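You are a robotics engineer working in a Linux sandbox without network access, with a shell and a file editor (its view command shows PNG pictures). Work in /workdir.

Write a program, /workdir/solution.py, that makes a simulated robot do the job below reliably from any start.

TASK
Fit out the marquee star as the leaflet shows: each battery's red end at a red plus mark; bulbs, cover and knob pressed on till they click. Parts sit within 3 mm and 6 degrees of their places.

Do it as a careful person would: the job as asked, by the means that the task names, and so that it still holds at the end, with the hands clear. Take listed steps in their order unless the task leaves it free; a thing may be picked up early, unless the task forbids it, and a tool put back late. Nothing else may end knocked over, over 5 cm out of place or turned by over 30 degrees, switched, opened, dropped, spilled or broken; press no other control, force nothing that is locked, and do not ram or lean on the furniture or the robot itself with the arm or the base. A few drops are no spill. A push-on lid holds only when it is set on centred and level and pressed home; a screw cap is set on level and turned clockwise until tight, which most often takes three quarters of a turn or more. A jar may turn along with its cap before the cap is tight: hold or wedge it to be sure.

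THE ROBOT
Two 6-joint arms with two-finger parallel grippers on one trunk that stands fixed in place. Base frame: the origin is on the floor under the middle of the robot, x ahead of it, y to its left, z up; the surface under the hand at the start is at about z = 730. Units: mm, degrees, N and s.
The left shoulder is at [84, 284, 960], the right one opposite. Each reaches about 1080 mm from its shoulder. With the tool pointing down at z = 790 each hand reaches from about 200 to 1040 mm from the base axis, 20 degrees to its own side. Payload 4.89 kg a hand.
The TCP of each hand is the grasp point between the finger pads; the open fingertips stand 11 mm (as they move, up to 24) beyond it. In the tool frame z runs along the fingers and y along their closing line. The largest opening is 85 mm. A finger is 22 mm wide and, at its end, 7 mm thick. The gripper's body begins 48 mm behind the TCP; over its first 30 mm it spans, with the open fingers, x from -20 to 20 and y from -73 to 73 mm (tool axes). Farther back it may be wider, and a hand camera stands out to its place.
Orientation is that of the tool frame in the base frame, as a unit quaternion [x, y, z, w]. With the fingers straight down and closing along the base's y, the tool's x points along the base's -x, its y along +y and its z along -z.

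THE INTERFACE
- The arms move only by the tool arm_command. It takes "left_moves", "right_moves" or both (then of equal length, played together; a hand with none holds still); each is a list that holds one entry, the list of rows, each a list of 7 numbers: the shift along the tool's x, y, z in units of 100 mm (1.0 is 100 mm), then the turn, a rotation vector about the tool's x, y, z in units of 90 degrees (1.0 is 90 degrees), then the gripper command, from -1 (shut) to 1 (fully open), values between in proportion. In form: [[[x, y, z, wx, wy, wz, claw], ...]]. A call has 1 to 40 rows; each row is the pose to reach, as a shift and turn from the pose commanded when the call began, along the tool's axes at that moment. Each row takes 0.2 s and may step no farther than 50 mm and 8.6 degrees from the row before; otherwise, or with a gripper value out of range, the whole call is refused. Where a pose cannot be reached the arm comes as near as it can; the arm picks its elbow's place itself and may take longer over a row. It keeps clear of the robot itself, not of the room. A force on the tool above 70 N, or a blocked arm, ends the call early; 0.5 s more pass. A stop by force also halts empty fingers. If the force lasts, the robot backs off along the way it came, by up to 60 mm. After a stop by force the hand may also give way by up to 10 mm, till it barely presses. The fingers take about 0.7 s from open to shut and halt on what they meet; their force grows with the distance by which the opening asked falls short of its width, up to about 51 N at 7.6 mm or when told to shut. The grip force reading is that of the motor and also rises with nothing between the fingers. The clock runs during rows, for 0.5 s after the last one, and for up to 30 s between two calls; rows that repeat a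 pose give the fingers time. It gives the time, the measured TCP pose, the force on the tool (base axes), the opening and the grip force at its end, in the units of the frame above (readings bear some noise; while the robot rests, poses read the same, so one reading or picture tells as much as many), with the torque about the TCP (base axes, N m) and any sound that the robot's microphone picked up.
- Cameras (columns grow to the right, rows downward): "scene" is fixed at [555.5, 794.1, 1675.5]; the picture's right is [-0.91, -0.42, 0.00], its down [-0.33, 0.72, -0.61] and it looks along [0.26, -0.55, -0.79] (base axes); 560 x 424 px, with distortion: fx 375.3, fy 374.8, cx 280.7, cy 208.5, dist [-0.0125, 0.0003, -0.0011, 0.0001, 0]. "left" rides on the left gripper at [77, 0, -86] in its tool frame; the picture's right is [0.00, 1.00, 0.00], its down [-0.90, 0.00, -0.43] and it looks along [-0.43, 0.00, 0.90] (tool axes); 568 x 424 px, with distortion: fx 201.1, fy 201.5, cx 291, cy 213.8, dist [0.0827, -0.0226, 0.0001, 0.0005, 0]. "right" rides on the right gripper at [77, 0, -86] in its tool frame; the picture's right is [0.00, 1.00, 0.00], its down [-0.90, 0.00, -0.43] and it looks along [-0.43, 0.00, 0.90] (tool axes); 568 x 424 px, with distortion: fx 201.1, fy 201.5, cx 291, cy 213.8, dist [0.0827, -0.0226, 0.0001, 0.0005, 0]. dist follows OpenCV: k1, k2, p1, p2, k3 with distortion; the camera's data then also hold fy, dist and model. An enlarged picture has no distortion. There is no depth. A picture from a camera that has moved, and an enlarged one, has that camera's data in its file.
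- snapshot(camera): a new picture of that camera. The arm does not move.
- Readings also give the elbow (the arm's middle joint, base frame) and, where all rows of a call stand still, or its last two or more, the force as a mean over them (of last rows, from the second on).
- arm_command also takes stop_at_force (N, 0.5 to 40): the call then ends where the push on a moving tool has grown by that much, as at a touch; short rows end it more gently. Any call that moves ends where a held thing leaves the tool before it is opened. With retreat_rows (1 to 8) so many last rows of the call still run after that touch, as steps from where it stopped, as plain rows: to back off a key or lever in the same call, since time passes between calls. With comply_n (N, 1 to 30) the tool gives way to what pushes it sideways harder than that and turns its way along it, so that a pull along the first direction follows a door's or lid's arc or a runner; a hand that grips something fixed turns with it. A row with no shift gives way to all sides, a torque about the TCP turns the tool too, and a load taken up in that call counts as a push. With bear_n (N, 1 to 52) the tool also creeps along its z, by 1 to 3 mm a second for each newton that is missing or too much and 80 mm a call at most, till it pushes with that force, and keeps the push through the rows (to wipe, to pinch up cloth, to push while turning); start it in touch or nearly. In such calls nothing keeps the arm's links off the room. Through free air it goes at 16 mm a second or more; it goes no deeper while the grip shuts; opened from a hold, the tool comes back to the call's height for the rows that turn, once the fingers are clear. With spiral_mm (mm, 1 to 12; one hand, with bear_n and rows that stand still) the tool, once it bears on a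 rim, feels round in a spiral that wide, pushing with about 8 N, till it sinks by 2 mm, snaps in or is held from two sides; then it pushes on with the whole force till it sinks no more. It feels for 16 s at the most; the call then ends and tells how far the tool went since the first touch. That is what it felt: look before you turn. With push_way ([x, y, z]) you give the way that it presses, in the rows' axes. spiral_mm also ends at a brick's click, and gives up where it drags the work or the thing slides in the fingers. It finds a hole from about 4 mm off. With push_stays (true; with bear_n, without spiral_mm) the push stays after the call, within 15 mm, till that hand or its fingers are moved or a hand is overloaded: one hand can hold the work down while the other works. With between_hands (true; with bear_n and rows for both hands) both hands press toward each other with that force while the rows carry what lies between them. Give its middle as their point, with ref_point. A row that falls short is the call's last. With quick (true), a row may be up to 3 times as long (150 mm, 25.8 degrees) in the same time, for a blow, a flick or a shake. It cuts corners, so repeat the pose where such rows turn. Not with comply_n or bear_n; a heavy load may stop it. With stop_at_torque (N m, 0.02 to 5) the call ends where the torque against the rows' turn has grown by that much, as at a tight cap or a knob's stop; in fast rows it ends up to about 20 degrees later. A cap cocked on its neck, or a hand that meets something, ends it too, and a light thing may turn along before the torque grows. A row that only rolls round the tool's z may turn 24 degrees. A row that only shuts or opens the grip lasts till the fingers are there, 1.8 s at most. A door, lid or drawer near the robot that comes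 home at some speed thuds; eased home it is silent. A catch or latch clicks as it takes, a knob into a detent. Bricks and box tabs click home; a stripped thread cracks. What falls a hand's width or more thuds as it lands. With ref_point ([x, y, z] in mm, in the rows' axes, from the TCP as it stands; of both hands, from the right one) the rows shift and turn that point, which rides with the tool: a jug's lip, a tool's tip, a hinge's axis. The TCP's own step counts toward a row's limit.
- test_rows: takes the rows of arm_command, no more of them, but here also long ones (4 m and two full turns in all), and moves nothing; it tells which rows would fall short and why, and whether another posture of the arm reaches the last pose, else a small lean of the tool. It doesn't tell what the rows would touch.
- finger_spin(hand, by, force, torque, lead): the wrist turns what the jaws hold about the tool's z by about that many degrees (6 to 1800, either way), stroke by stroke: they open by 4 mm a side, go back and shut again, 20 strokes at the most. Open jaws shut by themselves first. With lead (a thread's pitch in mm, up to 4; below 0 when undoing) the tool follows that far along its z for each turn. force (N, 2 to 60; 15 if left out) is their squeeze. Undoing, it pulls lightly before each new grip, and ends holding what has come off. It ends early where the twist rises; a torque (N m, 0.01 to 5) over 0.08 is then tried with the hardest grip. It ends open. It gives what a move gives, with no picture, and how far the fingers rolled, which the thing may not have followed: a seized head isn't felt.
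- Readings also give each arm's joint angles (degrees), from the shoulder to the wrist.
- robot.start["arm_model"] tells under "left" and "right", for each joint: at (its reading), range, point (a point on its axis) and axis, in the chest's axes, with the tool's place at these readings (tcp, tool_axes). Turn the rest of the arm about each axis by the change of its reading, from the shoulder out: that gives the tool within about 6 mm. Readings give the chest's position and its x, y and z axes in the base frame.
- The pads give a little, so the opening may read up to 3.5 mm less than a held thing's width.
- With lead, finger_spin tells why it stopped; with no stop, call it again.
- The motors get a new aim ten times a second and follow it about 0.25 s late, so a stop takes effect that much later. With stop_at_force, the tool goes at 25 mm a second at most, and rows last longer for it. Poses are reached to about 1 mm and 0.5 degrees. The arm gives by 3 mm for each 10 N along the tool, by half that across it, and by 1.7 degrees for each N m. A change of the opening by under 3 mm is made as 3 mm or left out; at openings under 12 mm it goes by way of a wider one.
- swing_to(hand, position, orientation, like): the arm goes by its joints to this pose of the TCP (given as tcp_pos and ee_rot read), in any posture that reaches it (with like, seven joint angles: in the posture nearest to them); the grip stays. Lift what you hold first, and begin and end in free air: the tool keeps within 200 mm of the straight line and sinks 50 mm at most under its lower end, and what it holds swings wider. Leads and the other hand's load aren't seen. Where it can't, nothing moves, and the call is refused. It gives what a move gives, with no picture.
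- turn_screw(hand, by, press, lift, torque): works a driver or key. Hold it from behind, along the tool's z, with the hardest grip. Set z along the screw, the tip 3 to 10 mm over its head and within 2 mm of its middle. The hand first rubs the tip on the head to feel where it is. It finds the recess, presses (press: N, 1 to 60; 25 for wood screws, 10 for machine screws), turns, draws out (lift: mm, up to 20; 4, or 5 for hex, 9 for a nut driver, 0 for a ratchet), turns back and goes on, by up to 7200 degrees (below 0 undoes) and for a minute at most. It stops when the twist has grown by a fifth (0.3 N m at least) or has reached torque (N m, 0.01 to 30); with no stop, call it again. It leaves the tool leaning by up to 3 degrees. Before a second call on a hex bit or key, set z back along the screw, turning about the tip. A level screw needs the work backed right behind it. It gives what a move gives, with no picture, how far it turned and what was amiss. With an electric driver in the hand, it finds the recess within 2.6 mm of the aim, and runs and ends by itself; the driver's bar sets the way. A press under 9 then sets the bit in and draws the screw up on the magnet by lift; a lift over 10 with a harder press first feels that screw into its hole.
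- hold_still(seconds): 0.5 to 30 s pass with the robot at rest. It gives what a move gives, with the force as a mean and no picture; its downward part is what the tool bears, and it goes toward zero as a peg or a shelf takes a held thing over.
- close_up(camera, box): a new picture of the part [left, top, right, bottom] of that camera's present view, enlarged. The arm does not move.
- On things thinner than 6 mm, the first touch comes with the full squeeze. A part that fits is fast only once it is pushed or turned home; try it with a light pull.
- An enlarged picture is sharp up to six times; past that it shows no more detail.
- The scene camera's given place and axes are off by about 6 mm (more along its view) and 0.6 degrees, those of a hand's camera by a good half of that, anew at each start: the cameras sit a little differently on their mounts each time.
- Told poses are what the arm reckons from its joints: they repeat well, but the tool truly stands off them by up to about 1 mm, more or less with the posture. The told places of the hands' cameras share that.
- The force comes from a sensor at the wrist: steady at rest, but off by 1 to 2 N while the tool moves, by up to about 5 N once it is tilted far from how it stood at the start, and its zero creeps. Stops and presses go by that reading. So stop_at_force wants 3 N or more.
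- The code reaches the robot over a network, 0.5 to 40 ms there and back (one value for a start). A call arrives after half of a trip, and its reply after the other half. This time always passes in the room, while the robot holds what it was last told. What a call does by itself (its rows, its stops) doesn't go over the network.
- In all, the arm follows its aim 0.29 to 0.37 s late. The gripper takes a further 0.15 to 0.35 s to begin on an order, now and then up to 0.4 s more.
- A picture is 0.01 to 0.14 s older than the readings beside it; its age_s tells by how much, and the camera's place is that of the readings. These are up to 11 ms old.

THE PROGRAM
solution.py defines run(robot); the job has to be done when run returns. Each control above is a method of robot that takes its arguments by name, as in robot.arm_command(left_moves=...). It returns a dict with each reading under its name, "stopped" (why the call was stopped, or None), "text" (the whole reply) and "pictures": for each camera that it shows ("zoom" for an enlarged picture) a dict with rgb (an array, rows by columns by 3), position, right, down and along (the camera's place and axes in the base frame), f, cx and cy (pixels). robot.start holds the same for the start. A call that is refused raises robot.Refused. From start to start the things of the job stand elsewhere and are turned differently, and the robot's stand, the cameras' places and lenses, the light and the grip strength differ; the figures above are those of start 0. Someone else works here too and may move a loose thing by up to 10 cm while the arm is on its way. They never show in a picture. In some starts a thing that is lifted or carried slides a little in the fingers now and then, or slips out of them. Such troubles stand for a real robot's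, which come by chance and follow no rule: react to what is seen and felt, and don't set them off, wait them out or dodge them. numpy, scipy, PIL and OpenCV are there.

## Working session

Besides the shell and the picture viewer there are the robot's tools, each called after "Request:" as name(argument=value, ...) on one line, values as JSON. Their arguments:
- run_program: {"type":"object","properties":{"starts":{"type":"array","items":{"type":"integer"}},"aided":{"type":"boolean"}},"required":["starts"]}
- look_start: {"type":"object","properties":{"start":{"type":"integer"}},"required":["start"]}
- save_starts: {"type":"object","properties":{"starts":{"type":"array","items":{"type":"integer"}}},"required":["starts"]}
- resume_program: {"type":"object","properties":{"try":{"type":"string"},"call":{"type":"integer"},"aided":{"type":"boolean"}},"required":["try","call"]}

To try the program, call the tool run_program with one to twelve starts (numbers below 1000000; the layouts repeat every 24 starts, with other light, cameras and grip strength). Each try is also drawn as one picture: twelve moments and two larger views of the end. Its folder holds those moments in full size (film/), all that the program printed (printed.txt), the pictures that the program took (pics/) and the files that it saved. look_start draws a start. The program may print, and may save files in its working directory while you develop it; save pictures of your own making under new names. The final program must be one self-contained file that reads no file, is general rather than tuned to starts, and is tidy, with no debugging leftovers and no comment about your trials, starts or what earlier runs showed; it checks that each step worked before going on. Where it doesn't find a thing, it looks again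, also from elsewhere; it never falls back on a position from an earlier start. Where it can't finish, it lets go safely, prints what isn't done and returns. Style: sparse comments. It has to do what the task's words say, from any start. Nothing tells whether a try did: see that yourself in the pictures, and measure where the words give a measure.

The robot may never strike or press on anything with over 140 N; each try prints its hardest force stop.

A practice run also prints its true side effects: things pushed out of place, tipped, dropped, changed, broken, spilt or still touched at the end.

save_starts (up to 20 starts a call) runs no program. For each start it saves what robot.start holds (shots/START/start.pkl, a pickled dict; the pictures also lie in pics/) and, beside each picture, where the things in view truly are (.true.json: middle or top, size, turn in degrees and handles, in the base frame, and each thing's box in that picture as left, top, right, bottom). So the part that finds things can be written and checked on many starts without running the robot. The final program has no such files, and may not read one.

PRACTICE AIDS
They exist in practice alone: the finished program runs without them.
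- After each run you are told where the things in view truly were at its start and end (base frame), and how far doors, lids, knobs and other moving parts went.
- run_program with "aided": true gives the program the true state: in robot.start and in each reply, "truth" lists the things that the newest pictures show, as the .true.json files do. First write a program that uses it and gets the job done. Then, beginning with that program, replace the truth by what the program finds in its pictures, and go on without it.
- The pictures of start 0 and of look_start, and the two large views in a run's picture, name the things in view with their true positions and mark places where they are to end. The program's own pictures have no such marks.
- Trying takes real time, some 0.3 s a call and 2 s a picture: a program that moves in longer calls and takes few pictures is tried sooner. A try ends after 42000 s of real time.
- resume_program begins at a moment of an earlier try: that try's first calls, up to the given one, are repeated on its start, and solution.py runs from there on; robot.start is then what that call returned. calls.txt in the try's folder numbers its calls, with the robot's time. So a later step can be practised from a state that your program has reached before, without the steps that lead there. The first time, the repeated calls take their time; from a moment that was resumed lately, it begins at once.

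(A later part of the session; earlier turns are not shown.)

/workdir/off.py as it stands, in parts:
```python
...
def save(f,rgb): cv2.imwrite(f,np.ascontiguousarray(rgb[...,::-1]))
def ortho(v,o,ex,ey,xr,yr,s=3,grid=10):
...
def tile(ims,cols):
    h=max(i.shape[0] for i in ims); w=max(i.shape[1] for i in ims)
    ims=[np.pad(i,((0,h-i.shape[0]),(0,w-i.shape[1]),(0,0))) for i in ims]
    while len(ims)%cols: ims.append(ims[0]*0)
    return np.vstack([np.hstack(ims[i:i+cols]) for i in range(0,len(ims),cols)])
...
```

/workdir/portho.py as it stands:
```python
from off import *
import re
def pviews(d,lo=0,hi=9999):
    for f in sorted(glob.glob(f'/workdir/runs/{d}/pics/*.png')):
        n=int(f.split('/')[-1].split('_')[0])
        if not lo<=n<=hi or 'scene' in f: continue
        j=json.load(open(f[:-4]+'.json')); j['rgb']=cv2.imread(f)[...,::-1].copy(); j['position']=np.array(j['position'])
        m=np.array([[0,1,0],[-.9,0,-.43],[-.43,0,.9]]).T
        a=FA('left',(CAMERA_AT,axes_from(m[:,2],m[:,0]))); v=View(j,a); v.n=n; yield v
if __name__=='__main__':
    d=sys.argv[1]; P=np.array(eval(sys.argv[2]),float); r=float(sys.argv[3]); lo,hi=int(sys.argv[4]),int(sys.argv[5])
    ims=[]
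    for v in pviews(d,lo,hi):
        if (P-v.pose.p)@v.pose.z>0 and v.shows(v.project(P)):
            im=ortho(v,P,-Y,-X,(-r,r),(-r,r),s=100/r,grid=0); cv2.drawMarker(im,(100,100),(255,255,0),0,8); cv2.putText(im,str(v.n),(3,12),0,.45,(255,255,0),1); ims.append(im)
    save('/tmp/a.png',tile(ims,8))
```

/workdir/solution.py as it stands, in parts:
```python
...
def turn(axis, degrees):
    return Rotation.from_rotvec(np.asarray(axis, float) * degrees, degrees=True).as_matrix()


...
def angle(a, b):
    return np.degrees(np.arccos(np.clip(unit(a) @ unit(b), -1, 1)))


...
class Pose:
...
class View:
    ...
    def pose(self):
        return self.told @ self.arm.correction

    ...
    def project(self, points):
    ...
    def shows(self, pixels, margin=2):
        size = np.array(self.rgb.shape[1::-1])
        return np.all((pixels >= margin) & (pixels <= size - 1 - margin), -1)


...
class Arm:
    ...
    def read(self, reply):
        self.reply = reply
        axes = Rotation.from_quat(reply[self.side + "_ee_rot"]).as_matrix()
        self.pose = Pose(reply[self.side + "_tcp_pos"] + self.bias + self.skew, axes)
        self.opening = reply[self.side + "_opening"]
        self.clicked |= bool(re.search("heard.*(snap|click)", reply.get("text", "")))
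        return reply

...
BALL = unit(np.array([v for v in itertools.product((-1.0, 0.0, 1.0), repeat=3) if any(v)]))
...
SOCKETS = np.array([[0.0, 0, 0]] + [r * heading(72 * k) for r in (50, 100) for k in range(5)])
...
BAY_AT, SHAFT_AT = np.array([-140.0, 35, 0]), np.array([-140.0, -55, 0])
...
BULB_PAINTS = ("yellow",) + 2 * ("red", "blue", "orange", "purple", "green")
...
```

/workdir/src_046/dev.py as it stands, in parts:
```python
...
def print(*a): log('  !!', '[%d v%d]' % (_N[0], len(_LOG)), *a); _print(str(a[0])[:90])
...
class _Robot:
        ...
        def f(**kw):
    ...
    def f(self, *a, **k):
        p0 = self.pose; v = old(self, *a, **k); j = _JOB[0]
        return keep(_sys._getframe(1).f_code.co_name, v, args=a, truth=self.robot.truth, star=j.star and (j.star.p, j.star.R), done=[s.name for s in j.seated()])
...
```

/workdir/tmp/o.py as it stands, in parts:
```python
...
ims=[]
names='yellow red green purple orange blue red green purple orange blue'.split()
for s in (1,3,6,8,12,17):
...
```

Request:
run_program(starts=[224,225,226,227,228,229,230,231,232,233,234,235])

```text
start 224: the program ran to its end; ended at 1283 s after 639 calls; force stops 0; side effects: none; picture: runs/046_start224/film.png
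truly, at the start (base frame, mm): marquee star middle [899.0, 7.0, 747.0], turned -93.0 degrees; star battery middle [779.0, -235.0, 750.0], turned -94.0 degrees; star battery middle [773.0, -340.0, 750.0], turned -94.0 degrees; marquee bulb middle [891.0, -465.0, 744.0], turned 92.0 degrees; marquee bulb middle [936.0, 305.0, 754.0], turned -89.0 degrees; marquee bulb middle [908.0, -362.0, 753.0], turned -49.0 degrees; marquee bulb middle [977.0, 434.0, 753.0], turned -91.0 degrees; marquee bulb middle [1023.0, -158.0, 744.0], turned 66.0 degrees; marquee bulb middle [885.0, 310.0, 758.0], turned -90.0 degrees; marquee bulb middle [837.0, -370.0, 753.0], turned -150.0 degrees; marquee bulb middle [718.0, 217.0, 744.0], turned 68.0 degrees; marquee bulb middle [1084.0, -325.0, 744.0], turned -148.0 degrees; marquee bulb middle [885.0, 235.0, 758.0], turned -90.0 degrees; marquee bulb middle [1046.0, 207.0, 744.0], turned 35.0 degrees; battery cover middle [793.0, 377.0, 748.0], turned 50.0 degrees; dimmer knob middle [715.0, 279.0, 741.0], turned -97.0 degrees
truly, at the end (base frame, mm): marquee star middle [900.0, 7.0, 747.0], turned -93.0 degrees; marquee bulb middle [912.0, 6.0, 761.0], turned -13.0 degrees; marquee bulb middle [962.0, 4.0, 761.0], turned 90.0 degrees; marquee bulb middle [925.0, -42.0, 761.0], turned 98.0 degrees; marquee bulb middle [829.0, -49.0, 761.0], turned 172.0 degrees; marquee bulb middle [834.0, 69.0, 761.0], turned -29.0 degrees; marquee bulb middle [930.0, 53.0, 761.0], turned -140.0 degrees; marquee bulb middle [1012.0, 2.0, 761.0], turned 101.0 degrees; marquee bulb middle [939.0, -90.0, 761.0], turned 114.0 degrees; marquee bulb middle [870.0, -21.0, 761.0], turned 115.0 degrees; marquee bulb middle [873.0, 37.0, 761.0], turned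 -151.0 degrees; marquee bulb middle [947.0, 100.0, 761.0], turned 52.0 degrees; battery cover middle [774.0, 48.0, 762.0], turned 87.0 degrees; dimmer knob middle [770.0, -42.0, 761.0], turned 16.0 degrees; jute bag middle [311.0, 568.0, 655.0]
inner orange bulb: it is not where it was
The star is fitted out.

start 225: the program ran to its end; ended at 1370 s after 718 calls; force stops 0; side effects: none; picture: runs/046_start225/film.png
truly, at the start (base frame, mm): marquee star middle [830.0, 111.0, 747.0], turned -87.0 degrees; star battery middle [722.0, -174.0, 750.0], turned -85.0 degrees; star battery middle [732.0, -278.0, 750.0], turned -85.0 degrees; marquee bulb middle [782.0, -340.0, 753.0], turned 99.0 degrees; marquee bulb middle [874.0, 475.0, 753.0], turned 137.0 degrees; marquee bulb middle [768.0, -239.0, 753.0], turned 132.0 degrees; marquee bulb middle [1108.0, 374.0, 744.0], turned 150.0 degrees; marquee bulb middle [1012.0, -129.0, 744.0], turned -175.0 degrees; marquee bulb middle [785.0, 356.0, 753.0], turned -84.0 degrees; marquee bulb middle [837.0, -226.0, 754.0], turned 95.0 degrees; marquee bulb middle [808.0, 537.0, 753.0], turned -123.0 degrees; marquee bulb middle [970.0, -300.0, 744.0], turned 137.0 degrees; marquee bulb middle [835.0, 335.0, 758.0], turned -90.0 degrees; marquee bulb middle [1008.0, 300.0, 744.0], turned -85.0 degrees; battery cover middle [721.0, 426.0, 748.0], turned -17.0 degrees; dimmer knob middle [672.0, 289.0, 739.0], turned -132.0 degrees
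truly, at the end (base frame, mm): marquee star middle [830.0, 111.0, 747.0], turned -87.0 degrees; marquee bulb middle [843.0, 111.0, 761.0], turned 89.0 degrees; marquee bulb middle [943.0, 117.0, 761.0], turned -6.0 degrees; marquee bulb middle [879.0, 18.0, 761.0], turned 127.0 degrees; marquee bulb middle [766.0, 48.0, 761.0], turned -163.0 degrees; marquee bulb middle [759.0, 165.0, 761.0], turned -18.0 degrees; marquee bulb middle [868.0, 208.0, 761.0], turned 114.0 degrees; marquee bulb middle [893.0, 114.0, 761.0], turned 90.0 degrees; marquee bulb middle [861.0, 65.0, 761.0], turned 138.0 degrees; marquee bulb middle [804.0, 80.0, 761.0], turned 90.0 degrees; marquee bulb middle [801.0, 138.0, 761.0], turned -154.0 degrees; marquee bulb middle [856.0, 160.0, 761.0], turned 138.0 degrees; battery cover middle [701.0, 138.0, 762.0], turned -87.0 degrees; dimmer knob middle [706.0, 48.0, 761.0], turned -144.0 degrees
outer red bulb: no free way
The star is fitted out.

start 226: the program ran to its end; ended at 1457 s after 736 calls; force stops 0; side effects: none; picture: runs/046_start226/film.png
truly, at the start (base frame, mm): marquee star middle [880.0, 114.0, 747.0], turned -91.0 degrees; star battery middle [774.0, -141.0, 750.0], turned -89.0 degrees; star battery middle [776.0, -246.0, 750.0], turned -89.0 degrees; marquee bulb middle [861.0, -316.0, 753.0], turned 106.0 degrees; marquee bulb middle [915.0, 444.0, 753.0], turned 147.0 degrees; marquee bulb middle [824.0, -165.0, 753.0], turned 45.0 degrees; marquee bulb middle [915.0, 517.0, 753.0], turned -57.0 degrees; marquee bulb middle [1051.0, -133.0, 744.0], turned -73.0 degrees; marquee bulb middle [812.0, 482.0, 753.0], turned 117.0 degrees; marquee bulb middle [891.0, -263.0, 753.0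], turned -149.0 degrees; marquee bulb middle [995.0, 475.0, 753.0], turned 6.0 degrees; marquee bulb middle [1030.0, -269.0, 748.0], turned 97.0 degrees; marquee bulb middle [835.0, 406.0, 753.0], turned 109.0 degrees; marquee bulb middle [1010.0, 382.0, 753.0], turned -2.0 degrees; battery cover middle [765.0, 319.0, 748.0], turned -82.0 degrees; dimmer knob middle [764.0, 427.0, 748.0], turned -6.0 degrees
truly, at the end (base frame, mm): marquee star middle [924.0, 121.0, 747.0], turned -90.0 degrees; marquee bulb middle [937.0, 121.0, 761.0], turned 90.0 degrees; marquee bulb middle [987.0, 121.0, 761.0], turned 64.0 degrees; marquee bulb middle [952.0, 74.0, 761.0], turned 53.0 degrees; marquee bulb middle [896.0, 92.0, 761.0], turned 88.0 degrees; marquee bulb middle [896.0, 151.0, 761.0], turned 89.0 degrees; marquee bulb middle [968.0, 216.0, 761.0], turned 65.0 degrees; marquee bulb middle [1037.0, 121.0, 761.0], turned 66.0 degrees; marquee bulb middle [967.0, 26.0, 761.0], turned 126.0 degrees; marquee bulb middle [856.0, 63.0, 761.0], turned -8.0 degrees; marquee bulb middle [856.0, 180.0, 761.0], turned 139.0 degrees; marquee bulb middle [952.0, 169.0, 761.0], turned 28.0 degrees; battery cover middle [797.0, 157.0, 762.0], turned -90.0 degrees; dimmer knob middle [796.0, 67.0, 761.0], turned -143.0 degrees
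outer red bulb: its place is out of reach
outer red bulb: its place is out of reach
The star is fitted out.

start 227: the program ran to its end; ended at 1083 s after 579 calls; force stops 0; side effects: none; picture: runs/046_start227/film.png
truly, at the start (base frame, mm): marquee star middle [799.0, 100.0, 747.0], turned -90.0 degrees; star battery middle [699.0, -145.0, 750.0], turned -90.0 degrees; star battery middle [699.0, -250.0, 750.0], turned -90.0 degrees; marquee bulb middle [837.0, -314.0, 753.0], turned 53.0 degrees; marquee bulb middle [760.0, 465.0, 753.0], turned -86.0 degrees; marquee bulb middle [785.0, -135.0, 758.0], turned -90.0 degrees; marquee bulb middle [952.0, 429.0, 744.0], turned 153.0 degrees; marquee bulb middle [869.0, -79.0, 753.0], turned -74.0 degrees; marquee bulb middle [785.0, 410.0, 758.0], turned -90.0 degrees; marquee bulb middle [771.0, -261.0, 753.0], turned -167.0 degrees; marquee bulb middle [858.0, 572.0, 744.0], turned -120.0 degrees; marquee bulb middle [984.0, -244.0, 744.0], turned 52.0 degrees; marquee bulb middle [785.0, 335.0, 758.0], turned -90.0 degrees; marquee bulb middle [951.0, 337.0, 744.0], turned -94.0 degrees; battery cover middle [664.0, 286.0, 747.0], turned -11.0 degrees; dimmer knob middle [641.0, 411.0, 748.0], turned 135.0 degrees
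truly, at the end (base frame, mm): marquee star middle [800.0, 100.0, 747.0], turned -90.0 degrees; marquee bulb middle [812.0, 100.0, 761.0], turned 90.0 degrees; marquee bulb middle [912.0, 100.0, 761.0], turned -5.0 degrees; marquee bulb middle [827.0, 52.0, 761.0], turned -140.0 degrees; marquee bulb middle [772.0, 70.0, 761.0], turned 90.0 degrees; marquee bulb middle [772.0, 129.0, 761.0], turned 90.0 degrees; marquee bulb middle [843.0, 195.0, 761.0], turned 148.0 degrees; marquee bulb middle [862.0, 100.0, 761.0], turned 141.0 degrees; marquee bulb middle [843.0, 5.0, 761.0], turned 126.0 degrees; marquee bulb middle [731.0, 41.0, 761.0], turned -161.0 degrees; marquee bulb middle [731.0, 159.0, 761.0], turned -118.0 degrees; marquee bulb middle [828.0, 147.0, 761.0], turned 151.0 degrees; battery cover middle [672.0, 135.0, 762.0], turned -90.0 degrees; dimmer knob middle [672.0, 45.0, 761.0], turned 123.0 degrees
The star is fitted out.

start 228: the program ran to its end; ended at 1121 s after 573 calls; force stops 0; side effects: none; picture: runs/046_start228/film.png
truly, at the start (base frame, mm): marquee star middle [792.0, 152.0, 747.0], turned -91.0 degrees; star battery middle [688.0, -95.0, 750.0], turned -85.0 degrees; star battery middle [698.0, -200.0, 750.0], turned -85.0 degrees; marquee bulb middle [671.0, -281.0, 753.0], turned 77.0 degrees; marquee bulb middle [753.0, 533.0, 753.0], turned 24.0 degrees; marquee bulb middle [744.0, -113.0, 753.0], turned -167.0 degrees; marquee bulb middle [941.0, 521.0, 744.0], turned 8.0 degrees; marquee bulb middle [883.0, -85.0, 753.0], turned -14.0 degrees; marquee bulb middle [814.0, 485.0, 753.0], turned -17.0 degrees; marquee bulb middle [755.0, -166.0, 753.0], turned -100.0 degrees; marquee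 bulb middle [983.0, 476.0, 745.0], turned -120.0 degrees; marquee bulb middle [915.0, -212.0, 753.0], turned -48.0 degrees; marquee bulb middle [809.0, 412.0, 754.0], turned 91.0 degrees; marquee bulb middle [906.0, 358.0, 753.0], turned -143.0 degrees; battery cover middle [656.0, 480.0, 748.0], turned 127.0 degrees; dimmer knob middle [622.0, 369.0, 739.0], turned 7.0 degrees
truly, at the end (base frame, mm): marquee star middle [792.0, 152.0, 747.0], turned -91.0 degrees; marquee bulb middle [805.0, 151.0, 761.0], turned 90.0 degrees; marquee bulb middle [905.0, 149.0, 761.0], turned -18.0 degrees; marquee bulb middle [819.0, 104.0, 761.0], turned 177.0 degrees; marquee bulb middle [722.0, 94.0, 761.0], turned 54.0 degrees; marquee bulb middle [765.0, 182.0, 761.0], turned 90.0 degrees; marquee bulb middle [837.0, 246.0, 761.0], turned 53.0 degrees; marquee bulb middle [855.0, 150.0, 761.0], turned 89.0 degrees; marquee bulb middle [833.0, 56.0, 761.0], turned -104.0 degrees; marquee bulb middle [764.0, 123.0, 761.0], turned 89.0 degrees; marquee bulb middle [725.0, 212.0, 761.0], turned 128.0 degrees; marquee bulb middle [821.0, 199.0, 761.0], turned 126.0 degrees; battery cover middle [665.0, 189.0, 762.0], turned 89.0 degrees; dimmer knob middle [663.0, 99.0, 761.0], turned 7.0 degrees; left bulb board middle [780.0, 460.0, 739.0], turned -90.0 degrees
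The star is fitted out.

start 229: the program ran to its end; ended at 1291 s after 651 calls; force stops 0; side effects: none; picture: runs/046_start229/film.png
truly, at the start (base frame, mm): marquee star middle [849.0, 100.0, 747.0], turned -90.0 degrees; star battery middle [734.0, -176.0, 750.0], turned -83.0 degrees; star battery middle [748.0, -281.0, 750.0], turned -83.0 degrees; marquee bulb middle [759.0, -393.0, 744.0], turned 67.0 degrees; marquee bulb middle [770.0, 331.0, 753.0], turned 127.0 degrees; marquee bulb middle [827.0, -263.0, 753.0], turned 1.0 degrees; marquee bulb middle [967.0, 421.0, 753.0], turned -56.0 degrees; marquee bulb middle [926.0, -135.0, 753.0], turned -179.0 degrees; marquee bulb middle [778.0, 480.0, 753.0], turned 171.0 degrees; marquee bulb middle [855.0, -203.0, 753.0], turned 92.0 degrees; marquee bulb middle [1033.0, 483.0, 744.0], turned 113.0 degrees; marquee bulb middle [938.0, -247.0, 753.0], turned 95.0 degrees; marquee bulb middle [885.0, 382.0, 753.0], turned 145.0 degrees; marquee bulb middle [1074.0, 324.0, 744.0], turned -20.0 degrees; battery cover middle [706.0, 493.0, 748.0], turned 1.0 degrees; dimmer knob middle [761.0, 282.0, 748.0], turned 170.0 degrees
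truly, at the end (base frame, mm): marquee star middle [850.0, 100.0, 747.0], turned -90.0 degrees; marquee bulb middle [862.0, 100.0, 761.0], turned 168.0 degrees; marquee bulb middle [912.0, 100.0, 761.0], turned 92.0 degrees; marquee bulb middle [878.0, 53.0, 761.0], turned 137.0 degrees; marquee bulb middle [822.0, 71.0, 761.0], turned 90.0 degrees; marquee bulb middle [822.0, 130.0, 761.0], turned 76.0 degrees; marquee bulb middle [878.0, 148.0, 761.0], turned 138.0 degrees; marquee bulb middle [962.0, 100.0, 761.0], turned 116.0 degrees; marquee bulb middle [893.0, 5.0, 761.0], turned -120.0 degrees; marquee bulb middle [781.0, 41.0, 761.0], turned -163.0 degrees; marquee bulb middle [781.0, 159.0, 761.0], turned 126.0 degrees; marquee bulb middle [893.0, 195.0, 761.0], turned 131.0 degrees; battery cover middle [722.0, 135.0, 762.0], turned 90.0 degrees; dimmer knob middle [722.0, 45.0, 761.0], turned -167.0 degrees
The star is fitted out.

start 230: the program ran to its end; ended at 1300 s after 684 calls; force stops 0; side effects: none; picture: runs/046_start230/film.png
truly, at the start (base frame, mm): marquee star middle [799.0, 50.0, 747.0], turned -90.0 degrees; star battery middle [685.0, -204.0, 750.0], turned -87.0 degrees; star battery middle [691.0, -309.0, 750.0], turned -87.0 degrees; marquee bulb middle [732.0, -369.0, 753.0], turned -87.0 degrees; marquee bulb middle [706.0, 428.0, 753.0], turned 88.0 degrees; marquee bulb middle [726.0, -260.0, 753.0], turned 53.0 degrees; marquee bulb middle [979.0, 464.0, 744.0], turned -10.0 degrees; marquee bulb middle [950.0, -152.0, 744.0], turned -27.0 degrees; marquee bulb middle [749.0, 400.0, 753.0], turned -105.0 degrees; marquee bulb middle [729.0, -311.0, 753.0], turned -168.0 degrees; marquee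 bulb middle [662.0, 517.0, 744.0], turned 27.0 degrees; marquee bulb middle [941.0, -374.0, 744.0], turned 107.0 degrees; marquee bulb middle [818.0, 390.0, 753.0], turned 133.0 degrees; marquee bulb middle [930.0, 320.0, 745.0], turned -80.0 degrees; battery cover middle [678.0, 229.0, 748.0], turned 0.0 degrees; dimmer knob middle [636.0, 385.0, 748.0], turned -146.0 degrees
truly, at the end (base frame, mm): marquee star middle [800.0, 50.0, 747.0], turned -90.0 degrees; marquee bulb middle [813.0, 50.0, 761.0], turned 90.0 degrees; marquee bulb middle [913.0, 50.0, 761.0], turned 90.0 degrees; marquee bulb middle [828.0, 2.0, 761.0], turned 151.0 degrees; marquee bulb middle [772.0, 21.0, 761.0], turned 13.0 degrees; marquee bulb middle [772.0, 79.0, 761.0], turned 90.0 degrees; marquee bulb middle [844.0, 145.0, 761.0], turned 55.0 degrees; marquee bulb middle [863.0, 50.0, 761.0], turned 87.0 degrees; marquee bulb middle [843.0, -45.0, 761.0], turned 75.0 degrees; marquee bulb middle [732.0, -9.0, 761.0], turned 88.0 degrees; marquee bulb middle [732.0, 109.0, 761.0], turned 127.0 degrees; marquee bulb middle [828.0, 98.0, 761.0], turned 138.0 degrees; battery cover middle [673.0, 85.0, 762.0], turned 90.0 degrees; dimmer knob middle [673.0, -5.0, 761.0], turned -158.0 degrees
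The star is fitted out.

start 231: the program ran to its end; ended at 1031 s after 544 calls; force stops 0; side effects: none; picture: runs/046_start231/film.png
truly, at the start (base frame, mm): marquee star middle [801.0, 50.0, 747.0], turned -92.0 degrees; star battery middle [678.0, -237.0, 750.0], turned -85.0 degrees; star battery middle [686.0, -341.0, 750.0], turned -85.0 degrees; marquee bulb middle [650.0, -401.0, 753.0], turned 93.0 degrees; marquee bulb middle [829.0, 406.0, 753.0], turned 21.0 degrees; marquee bulb middle [732.0, -332.0, 753.0], turned -171.0 degrees; marquee bulb middle [992.0, 498.0, 744.0], turned 20.0 degrees; marquee bulb middle [894.0, -181.0, 753.0], turned 13.0 degrees; marquee bulb middle [730.0, 433.0, 753.0], turned 78.0 degrees; marquee bulb middle [798.0, -273.0, 753.0], turned -31.0 degrees; marquee bulb middle [867.0, 493.0, 753.0], turned -107.0 degrees; marquee bulb middle [930.0, -345.0, 744.0], turned 50.0 degrees; marquee bulb middle [785.0, 285.0, 758.0], turned -90.0 degrees; marquee bulb middle [900.0, 258.0, 753.0], turned -55.0 degrees; battery cover middle [688.0, 288.0, 748.0], turned -89.0 degrees; dimmer knob middle [627.0, 296.0, 739.0], turned 118.0 degrees
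truly, at the end (base frame, mm): marquee star middle [801.0, 50.0, 747.0], turned -92.0 degrees; marquee bulb middle [814.0, 50.0, 761.0], turned 89.0 degrees; marquee bulb middle [914.0, 46.0, 761.0], turned 91.0 degrees; marquee bulb middle [841.0, -46.0, 761.0], turned 126.0 degrees; marquee bulb middle [731.0, -6.0, 761.0], turned 11.0 degrees; marquee bulb middle [774.0, 80.0, 761.0], turned 90.0 degrees; marquee bulb middle [848.0, 144.0, 761.0], turned 55.0 degrees; marquee bulb middle [864.0, 48.0, 761.0], turned 90.0 degrees; marquee bulb middle [828.0, 2.0, 761.0], turned 126.0 degrees; marquee bulb middle [772.0, 22.0, 761.0], turned 89.0 degrees; marquee bulb middle [735.0, 111.0, 761.0], turned -102.0 degrees; marquee bulb middle [831.0, 97.0, 761.0], turned 126.0 degrees; battery cover middle [675.0, 89.0, 762.0], turned -92.0 degrees; dimmer knob middle [672.0, -1.0, 761.0], turned 110.0 degrees
The star is fitted out.

start 232: the program ran to its end; ended at 1179 s after 613 calls; force stops 0; side effects: none; picture: runs/046_start232/film.png
truly, at the start (base frame, mm): marquee star middle [792.0, 62.0, 747.0], turned -91.0 degrees; star battery middle [699.0, -195.0, 750.0], turned -90.0 degrees; star battery middle [699.0, -300.0, 750.0], turned -90.0 degrees; marquee bulb middle [897.0, -425.0, 744.0], turned -6.0 degrees; marquee bulb middle [759.0, 437.0, 753.0], turned -32.0 degrees; marquee bulb middle [828.0, -182.0, 753.0], turned -91.0 degrees; marquee bulb middle [710.0, 486.0, 753.0], turned 179.0 degrees; marquee bulb middle [931.0, -89.0, 744.0], turned 102.0 degrees; marquee bulb middle [822.0, 403.0, 753.0], turned 110.0 degrees; marquee bulb middle [789.0, -330.0, 753.0], turned -48.0 degrees; marquee bulb middle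 [867.0, 532.0, 744.0], turned 0.0 degrees; marquee bulb middle [915.0, -314.0, 753.0], turned 77.0 degrees; marquee bulb middle [781.0, 288.0, 758.0], turned -94.0 degrees; marquee bulb middle [865.0, 248.0, 753.0], turned -94.0 degrees; battery cover middle [660.0, 396.0, 748.0], turned -161.0 degrees; dimmer knob middle [642.0, 269.0, 748.0], turned -127.0 degrees
truly, at the end (base frame, mm): marquee star middle [793.0, 62.0, 747.0], turned -91.0 degrees; marquee bulb middle [805.0, 62.0, 761.0], turned 89.0 degrees; marquee bulb middle [855.0, 61.0, 761.0], turned 88.0 degrees; marquee bulb middle [820.0, 14.0, 761.0], turned 127.0 degrees; marquee bulb middle [724.0, 4.0, 761.0], turned -164.0 degrees; marquee bulb middle [765.0, 91.0, 761.0], turned -166.0 degrees; marquee bulb middle [837.0, 156.0, 761.0], turned 53.0 degrees; marquee bulb middle [905.0, 61.0, 761.0], turned 101.0 degrees; marquee bulb middle [835.0, -34.0, 761.0], turned 101.0 degrees; marquee bulb middle [764.0, 33.0, 761.0], turned 90.0 degrees; marquee bulb middle [725.0, 121.0, 761.0], turned -107.0 degrees; marquee bulb middle [821.0, 109.0, 761.0], turned 152.0 degrees; battery cover middle [665.0, 98.0, 762.0], turned -91.0 degrees; dimmer knob middle [664.0, 8.0, 761.0], turned -152.0 degrees
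The star is fitted out.

start 233: the program ran to its end; ended at 1279 s after 673 calls; force stops 0; side effects: none; picture: runs/046_start233/film.png
truly, at the start (base frame, mm): marquee star middle [881.0, 97.0, 747.0], turned -93.0 degrees; star battery middle [799.0, -145.0, 750.0], turned -90.0 degrees; star battery middle [799.0, -250.0, 750.0], turned -90.0 degrees; marquee bulb middle [883.0, -301.0, 753.0], turned 164.0 degrees; marquee bulb middle [822.0, 427.0, 753.0], turned -3.0 degrees; marquee bulb middle [840.0, -250.0, 753.0], turned 118.0 degrees; marquee bulb middle [916.0, 573.0, 744.0], turned -24.0 degrees; marquee bulb middle [1041.0, -178.0, 744.0], turned 128.0 degrees; marquee bulb middle [937.0, 458.0, 753.0], turned -59.0 degrees; marquee bulb middle [914.0, -157.0, 754.0], turned 94.0 degrees; marquee bulb middle [1032.0, 435.0, 753.0], turned -25.0 degrees; marquee bulb middle [998.0, -247.0, 753.0], turned 19.0 degrees; marquee bulb middle [880.0, 366.0, 753.0], turned 177.0 degrees; marquee bulb middle [997.0, 310.0, 753.0], turned 130.0 degrees; battery cover middle [790.0, 344.0, 748.0], turned -35.0 degrees; dimmer knob middle [840.0, 279.0, 748.0], turned -69.0 degrees
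truly, at the end (base frame, mm): marquee star middle [881.0, 97.0, 747.0], turned -93.0 degrees; marquee bulb middle [893.0, 96.0, 761.0], turned 90.0 degrees; marquee bulb middle [993.0, 90.0, 761.0], turned 88.0 degrees; marquee bulb middle [906.0, 48.0, 761.0], turned 126.0 degrees; marquee bulb middle [809.0, 43.0, 761.0], turned 43.0 degrees; marquee bulb middle [816.0, 160.0, 761.0], turned 117.0 degrees; marquee bulb middle [930.0, 189.0, 761.0], turned 54.0 degrees; marquee bulb middle [943.0, 93.0, 761.0], turned 99.0 degrees; marquee bulb middle [918.0, 0.0, 761.0], turned 18.0 degrees; marquee bulb middle [851.0, 69.0, 761.0], turned 89.0 degrees; marquee bulb middle [854.0, 128.0, 761.0], turned 103.0 degrees; marquee bulb middle [911.0, 143.0, 761.0], turned 125.0 degrees; battery cover middle [755.0, 140.0, 762.0], turned -94.0 degrees; dimmer knob middle [750.0, 50.0, 761.0], turned -140.0 degrees
near battery: stopped in row 5 (right hand): the held thing left the tool; the commanded pose is now the measured one
The star is fitted out.

start 234: the program ran to its end; ended at 1155 s after 585 calls; force stops 0; side effects: none; picture: runs/046_start234/film.png
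truly, at the start (base frame, mm): marquee star middle [782.0, 99.0, 747.0], turned -96.0 degrees; star battery middle [697.0, -142.0, 750.0], turned -91.0 degrees; star battery middle [696.0, -247.0, 750.0], turned -91.0 degrees; marquee bulb middle [860.0, -411.0, 744.0], turned 21.0 degrees; marquee bulb middle [730.0, 458.0, 753.0], turned -25.0 degrees; marquee bulb middle [772.0, -248.0, 753.0], turned -72.0 degrees; marquee bulb middle [622.0, 426.0, 744.0], turned 120.0 degrees; marquee bulb middle [906.0, -181.0, 753.0], turned 84.0 degrees; marquee bulb middle [811.0, 398.0, 753.0], turned 95.0 degrees; marquee bulb middle [738.0, -187.0, 753.0], turned 127.0 degrees; marquee bulb middle [863.0, 573.0, 744.0], turned 133.0 degrees; marquee bulb middle [893.0, -240.0, 753.0], turned 111.0 degrees; marquee bulb middle [833.0, 338.0, 753.0], turned 147.0 degrees; marquee bulb middle [982.0, 344.0, 744.0], turned 177.0 degrees; battery cover middle [700.0, 360.0, 748.0], turned -90.0 degrees; dimmer knob middle [625.0, 345.0, 741.0], turned 88.0 degrees
truly, at the end (base frame, mm): marquee star middle [782.0, 99.0, 747.0], turned -96.0 degrees; marquee bulb middle [795.0, 98.0, 761.0], turned -74.0 degrees; marquee bulb middle [894.0, 87.0, 761.0], turned -21.0 degrees; marquee bulb middle [805.0, 49.0, 761.0], turned 126.0 degrees; marquee bulb middle [708.0, 48.0, 761.0], turned 67.0 degrees; marquee bulb middle [758.0, 132.0, 761.0], turned 89.0 degrees; marquee bulb middle [815.0, 143.0, 761.0], turned 125.0 degrees; marquee bulb middle [844.0, 92.0, 761.0], turned 90.0 degrees; marquee bulb middle [815.0, 0.0, 761.0], turned 114.0 degrees; marquee bulb middle [751.0, 73.0, 761.0], turned 90.0 degrees; marquee bulb middle [721.0, 165.0, 761.0], turned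 113.0 degrees; marquee bulb middle [836.0, 189.0, 761.0], turned -164.0 degrees; battery cover middle [659.0, 148.0, 762.0], turned -97.0 degrees; dimmer knob middle [649.0, 59.0, 761.0], turned -161.0 degrees
The star is fitted out.

start 235: the program ran to its end; ended at 1146 s after 591 calls; force stops 0; side effects: none; picture: runs/046_start235/film.png
truly, at the start (base frame, mm): marquee star middle [786.0, 56.0, 747.0], turned -87.0 degrees; star battery middle [678.0, -181.0, 750.0], turned -90.0 degrees; star battery middle [678.0, -286.0, 750.0], turned -90.0 degrees; marquee bulb middle [884.0, -429.0, 744.0], turned -137.0 degrees; marquee bulb middle [819.0, 433.0, 753.0], turned -19.0 degrees; marquee bulb middle [766.0, -306.0, 753.0], turned -149.0 degrees; marquee bulb middle [946.0, 420.0, 746.0], turned -88.0 degrees; marquee bulb middle [897.0, -159.0, 753.0], turned 39.0 degrees; marquee bulb middle [785.0, 360.0, 758.0], turned -90.0 degrees; marquee bulb middle [713.0, -277.0, 753.0], turned 95.0 degrees; marquee bulb middle [910.0, 487.0, 753.0], turned 15.0 degrees; marquee bulb middle [916.0, -327.0, 744.0], turned 16.0 degrees; marquee bulb middle [785.0, 285.0, 758.0], turned -90.0 degrees; marquee bulb middle [943.0, 282.0, 744.0], turned 92.0 degrees; battery cover middle [647.0, 310.0, 748.0], turned -54.0 degrees; dimmer knob middle [791.0, 243.0, 748.0], turned 26.0 degrees
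truly, at the end (base frame, mm): marquee star middle [787.0, 56.0, 747.0], turned -87.0 degrees; marquee bulb middle [799.0, 57.0, 761.0], turned 80.0 degrees; marquee bulb middle [849.0, 60.0, 761.0], turned 90.0 degrees; marquee bulb middle [817.0, 10.0, 761.0], turned 125.0 degrees; marquee bulb middle [760.0, 25.0, 761.0], turned 109.0 degrees; marquee bulb middle [757.0, 84.0, 761.0], turned 90.0 degrees; marquee bulb middle [812.0, 105.0, 761.0], turned 45.0 degrees; marquee bulb middle [899.0, 62.0, 761.0], turned -131.0 degrees; marquee bulb middle [835.0, -36.0, 761.0], turned 127.0 degrees; marquee bulb middle [722.0, -6.0, 761.0], turned -161.0 degrees; marquee bulb middle [715.0, 111.0, 761.0], turned 97.0 degrees; marquee bulb middle [825.0, 154.0, 761.0], turned 88.0 degrees; battery cover middle [658.0, 84.0, 762.0], turned -87.0 degrees; dimmer knob middle [663.0, -6.0, 761.0], turned 46.0 degrees
inner red bulb: it is not where it was
The star is fitted out.
```

```bash
cd /workdir && cmp solution.py runs/046_start235/solution.py && echo same && cat > /tmp/chk.py <<'E'
import sys; sys.path.insert(0,'/workdir')
from off import *
from portho import pviews
# star x,y,yaw; bulbs in truth order; cover x,y,yaw; knob x,y
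D={224:((900,7,-93),[(912,6),(962,4),(925,-42),(829,-49),(834,69),(930,53),(1012,2),(939,-90),(870,-21),(873,37),(947,100)],(774,48,87),(770,-42)),
225:((830,111,-87),[(843,111),(943,117),(879,18),(766,48),(759,165),(868,208),(893,114),(861,65),(804,80),(801,138),(856,160)],(701,138,-87),(706,48)),
226:((924,121,-90),[(937,121),(987,121),(952,74),(896,92),(896,151),(968,216),(1037,121),(967,26),(856,63),(856,180),(952,169)],(797,157,-90),(796,67)),
227:((800,100,-90),[(812,100),(912,100),(827,52),(772,70),(772,129),(843,195),(862,100),(843,5),(731,41),(731,159),(828,147)],(672,135,-90),(672,45)),
228:((792,152,-91),[(805,151),(905,149),(819,104),(722,94),(765,182),(837,246),(855,150),(833,56),(764,123),(725,212),(821,199)],(665,189,89),(663,99)),
229:((850,100,-90),[(862,100),(912,100),(878,53),(822,71),(822,130),(878,148),(962,100),(893,5),(781,41),(781,159),(893,195)],(722,135,90),(722,45)),
230:((800,50,-90),[(813,50),(913,50),(828,2),(772,21),(772,79),(844,145),(863,50),(843,-45),(732,-9),(732,109),(828,98)],(673,85,90),(673,-5)),
231:((801,50,-92),[(814,50),(914,46),(841,-46),(731,-6),(774,80),(848,144),(864,48),(828,2),(772,22),(735,111),(831,97)],(675,89,-92),(672,-1)),
232:((793,62,-91),[(805,62),(855,61),(820,14),(724,4),(765,91),(837,156),(905,61),(835,-34),(764,33),(725,121),(821,109)],(665,98,-91),(664,8)),
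233:((881,97,-93),[(893,96),(993,90),(906,48),(809,43),(816,160),(930,189),(943,93),(918,0),(851,69),(854,128),(911,143)],(755,140,-94),(750,50)),
234:((782,99,-96),[(795,98),(894,87),(805,49),(708,48),(758,132),(815,143),(844,92),(815,0),(751,73),(721,165),(836,189)],(659,148,-97),(649,59)),
235:((787,56,-87),[(799,57),(849,60),(817,10),(760,25),(757,84),(812,105),(899,62),(835,-36),(722,-6),(715,111),(825,154)],(658,84,-87),(663,-6))}
order='yellow red green purple orange blue red green purple orange blue'.split()
tops,bays=[],[]
for n,((x,y,yaw),bulbs,cover,knob) in D.items():
    R=turn(Z,yaw+90); star=Pose(np.array([x,y,730.])+12.5*R[:,0],R); S=star(SOCKETS)[:,:2]
    k=[int(np.argmin(np.linalg.norm(S-b,axis=1))) for b in bulbs]
    print(n,'bulbs max %.1f'%max(np.linalg.norm(S[i]-b) for i,b in zip(k,bulbs)),'all sockets',len(set(k))==11,'colours',all(BULB_PAINTS[i]==c for i,c in zip(k,order)),
      'cover %.1f mm %d deg'%(np.linalg.norm(star(BAY_AT)[:2]-cover[:2]),(cover[2]-yaw+90)%180-90),'knob %.1f'%np.linalg.norm(star(SHAFT_AT)[:2]-knob))
    vs=list(pviews(f'046_start{n}',500)); 
    im=ortho(vs[-1],star([-25,0,30]),-star.y,-star.x,(-150,150),(-160,160),s=0.88,grid=0); cv2.putText(im,str(n),(3,14),0,.5,(255,255,0),1); tops.append(im)
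    P=star(BAY_AT+32*Z); best=None
    for v in vs:
        if (P-v.pose.p)@v.pose.z>0 and v.shows(v.project(P+25*BALL)).all():
            im=ortho(v,P,-star.y,-star.x,(-44,44),(-33,33),s=3,grid=0); f=im.astype(int)
            blue=((f[...,2]>f[...,0]+50)&(f[...,2]>f[...,1]+25)); sc=min(blue[:100].sum(),blue[100:].sum())
            if sc>800: best=im
    best=best if best is not None else im*0
    cv2.putText(best,str(n),(3,14),0,.5,(255,255,0),1); bays.append(best)
a,b=tile(tops,6),tile(bays,6); w=min(a.shape[1],b.shape[1]); save('/tmp/a.png',np.vstack([a[:,:w],b[:,:w]]))
E
./py /tmp/chk.py
```

```text
same
224 bulbs max 1.4 all sockets True colours True cover 0.8 mm 0 deg knob 0.8
225 bulbs max 1.4 all sockets True colours True cover 1.3 mm 0 deg knob 1.5
226 bulbs max 0.9 all sockets True colours True cover 1.1 mm 0 deg knob 1.1
227 bulbs max 1.1 all sockets True colours True cover 0.5 mm 0 deg knob 0.5
228 bulbs max 1.2 all sockets True colours True cover 0.3 mm 0 deg knob 0.6
229 bulbs max 0.6 all sockets True colours True cover 0.5 mm 0 deg knob 0.5
230 bulbs max 0.6 all sockets True colours True cover 0.5 mm 0 deg knob 0.5
231 bulbs max 0.9 all sockets True colours True cover 0.5 mm 0 deg knob 0.6
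232 bulbs max 1.2 all sockets True colours True cover 1.7 mm 0 deg knob 1.4
233 bulbs max 1.4 all sockets True colours True cover 1.5 mm -1 deg knob 1.5
234 bulbs max 1.1 all sockets True colours True cover 0.9 mm -1 deg knob 1.4
235 bulbs max 0.8 all sockets True colours True cover 0.3 mm 0 deg knob 0.6
```

View /tmp/a.png

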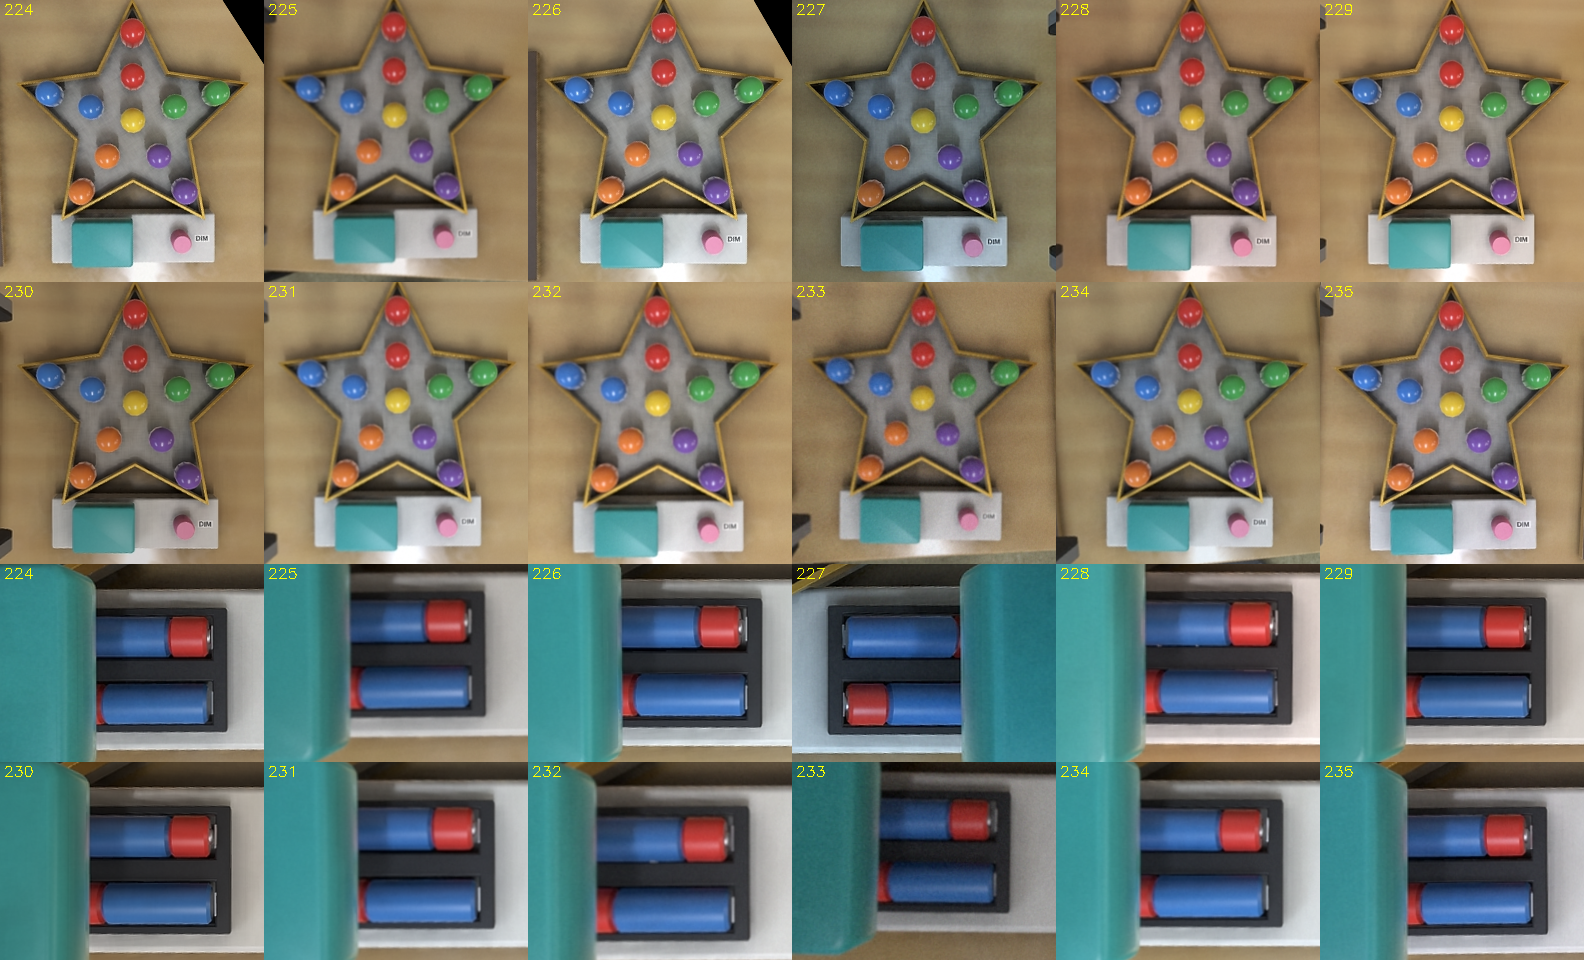

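```bash
cd /workdir && cat > /tmp/chk2.py <<'E'
import sys; sys.path.insert(0,'/workdir')
from off import *
from portho import pviews
S={224:(899,7),225:(830,111),226:(880,114),227:(799,100),228:(792,152),229:(849,100),230:(799,50),231:(801,50),232:(792,62),233:(881,97),234:(782,99),235:(786,56)}
bays=[]
for n,(x,y) in S.items():
    P=np.array([x-127.5,y+35,752.]); vs=[v for v in pviews(f'046_start{n}',3,14) if v.shows(v.project(P+25*BALL)).all()]
    v=min(vs,key=lambda v:angle(P-v.pose.p,-Z)); im=ortho(v,P,-Y,-X,(-50,50),(-36,36),s=2.6,grid=0); cv2.putText(im,str(n),(3,14),0,.5,(255,255,0),1); bays.append(im)
ims=[]; P=np.array([900,114,750.])
for v in pviews('046_start226',0,420):
    if (P-v.pose.p)@v.pose.z>0 and v.shows(v.project(P)) :
        im=ortho(v,P,-Y,-X,(-195,195),(-195,195),s=1/3,grid=0); cv2.drawMarker(im,(65,65),(0,255,255),0,8); cv2.putText(im,str(v.n),(3,12),0,.45,(255,255,0),1); ims.append(im)
a,b=tile(bays,6),tile(ims[:48],12); w=min(a.shape[1],b.shape[1]); save('/tmp/a.png',np.vstack([a[:,:w],b[:,:w]]))
E
./py /tmp/chk2.py; grep -h "" runs/046_start226/printed.txt; python3 - <<'E'
import ast,re
s=open('/workdir/solution.py').read(); t=ast.parse(s)
names=[n.name for n in ast.walk(t) if isinstance(n,(ast.FunctionDef,ast.ClassDef))]
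print([n for n in names if not n.startswith('__') and len(re.findall(r'\b'+n+r'\b',s))<2], re.findall(r'open\(|pickle|truth|imwrite',s))
E
```

```text
outer red bulb: its place is out of reach
outer red bulb: its place is out of reach
The star is fitted out.
[] []
```

View /tmp/a.png

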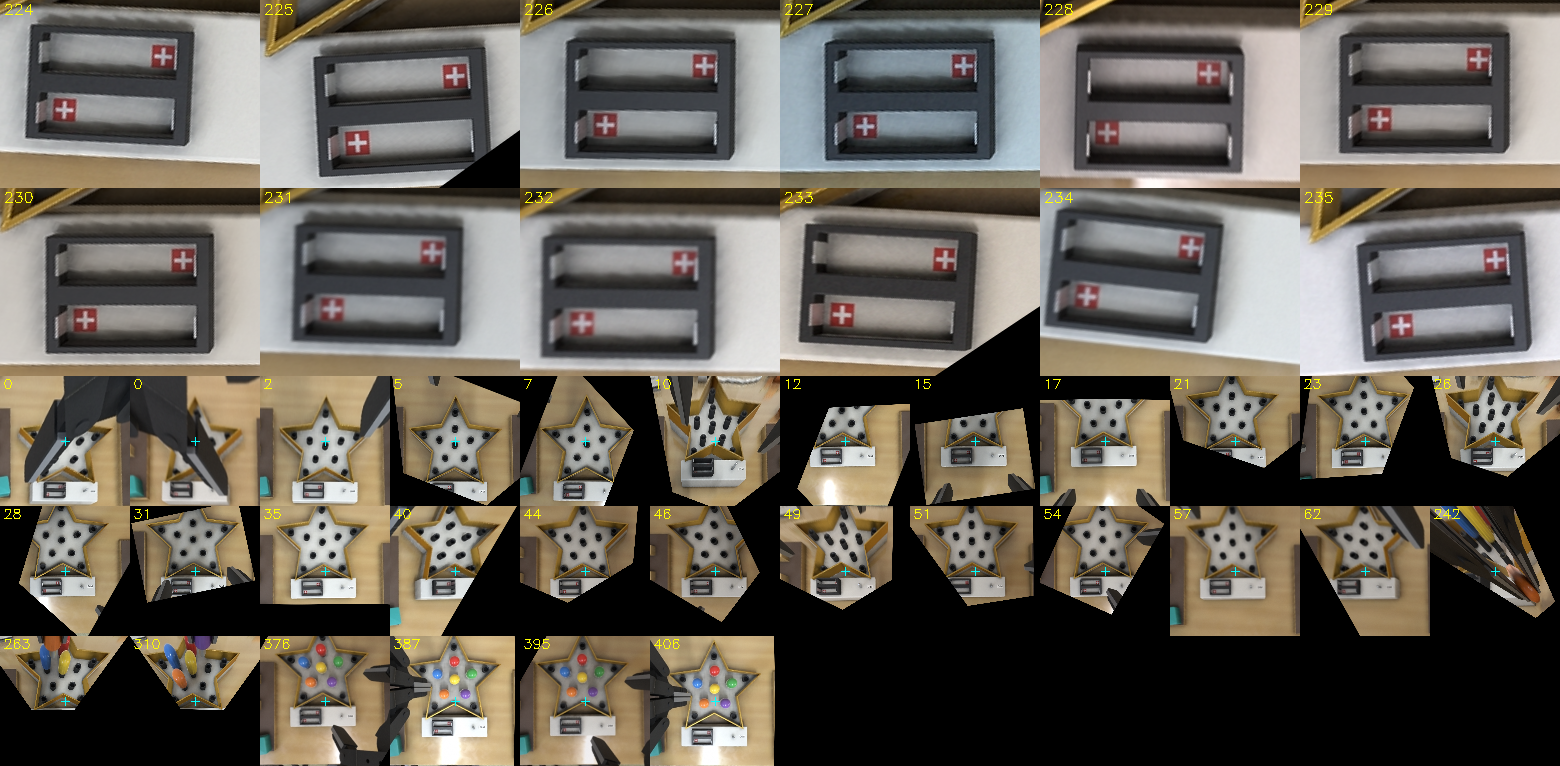

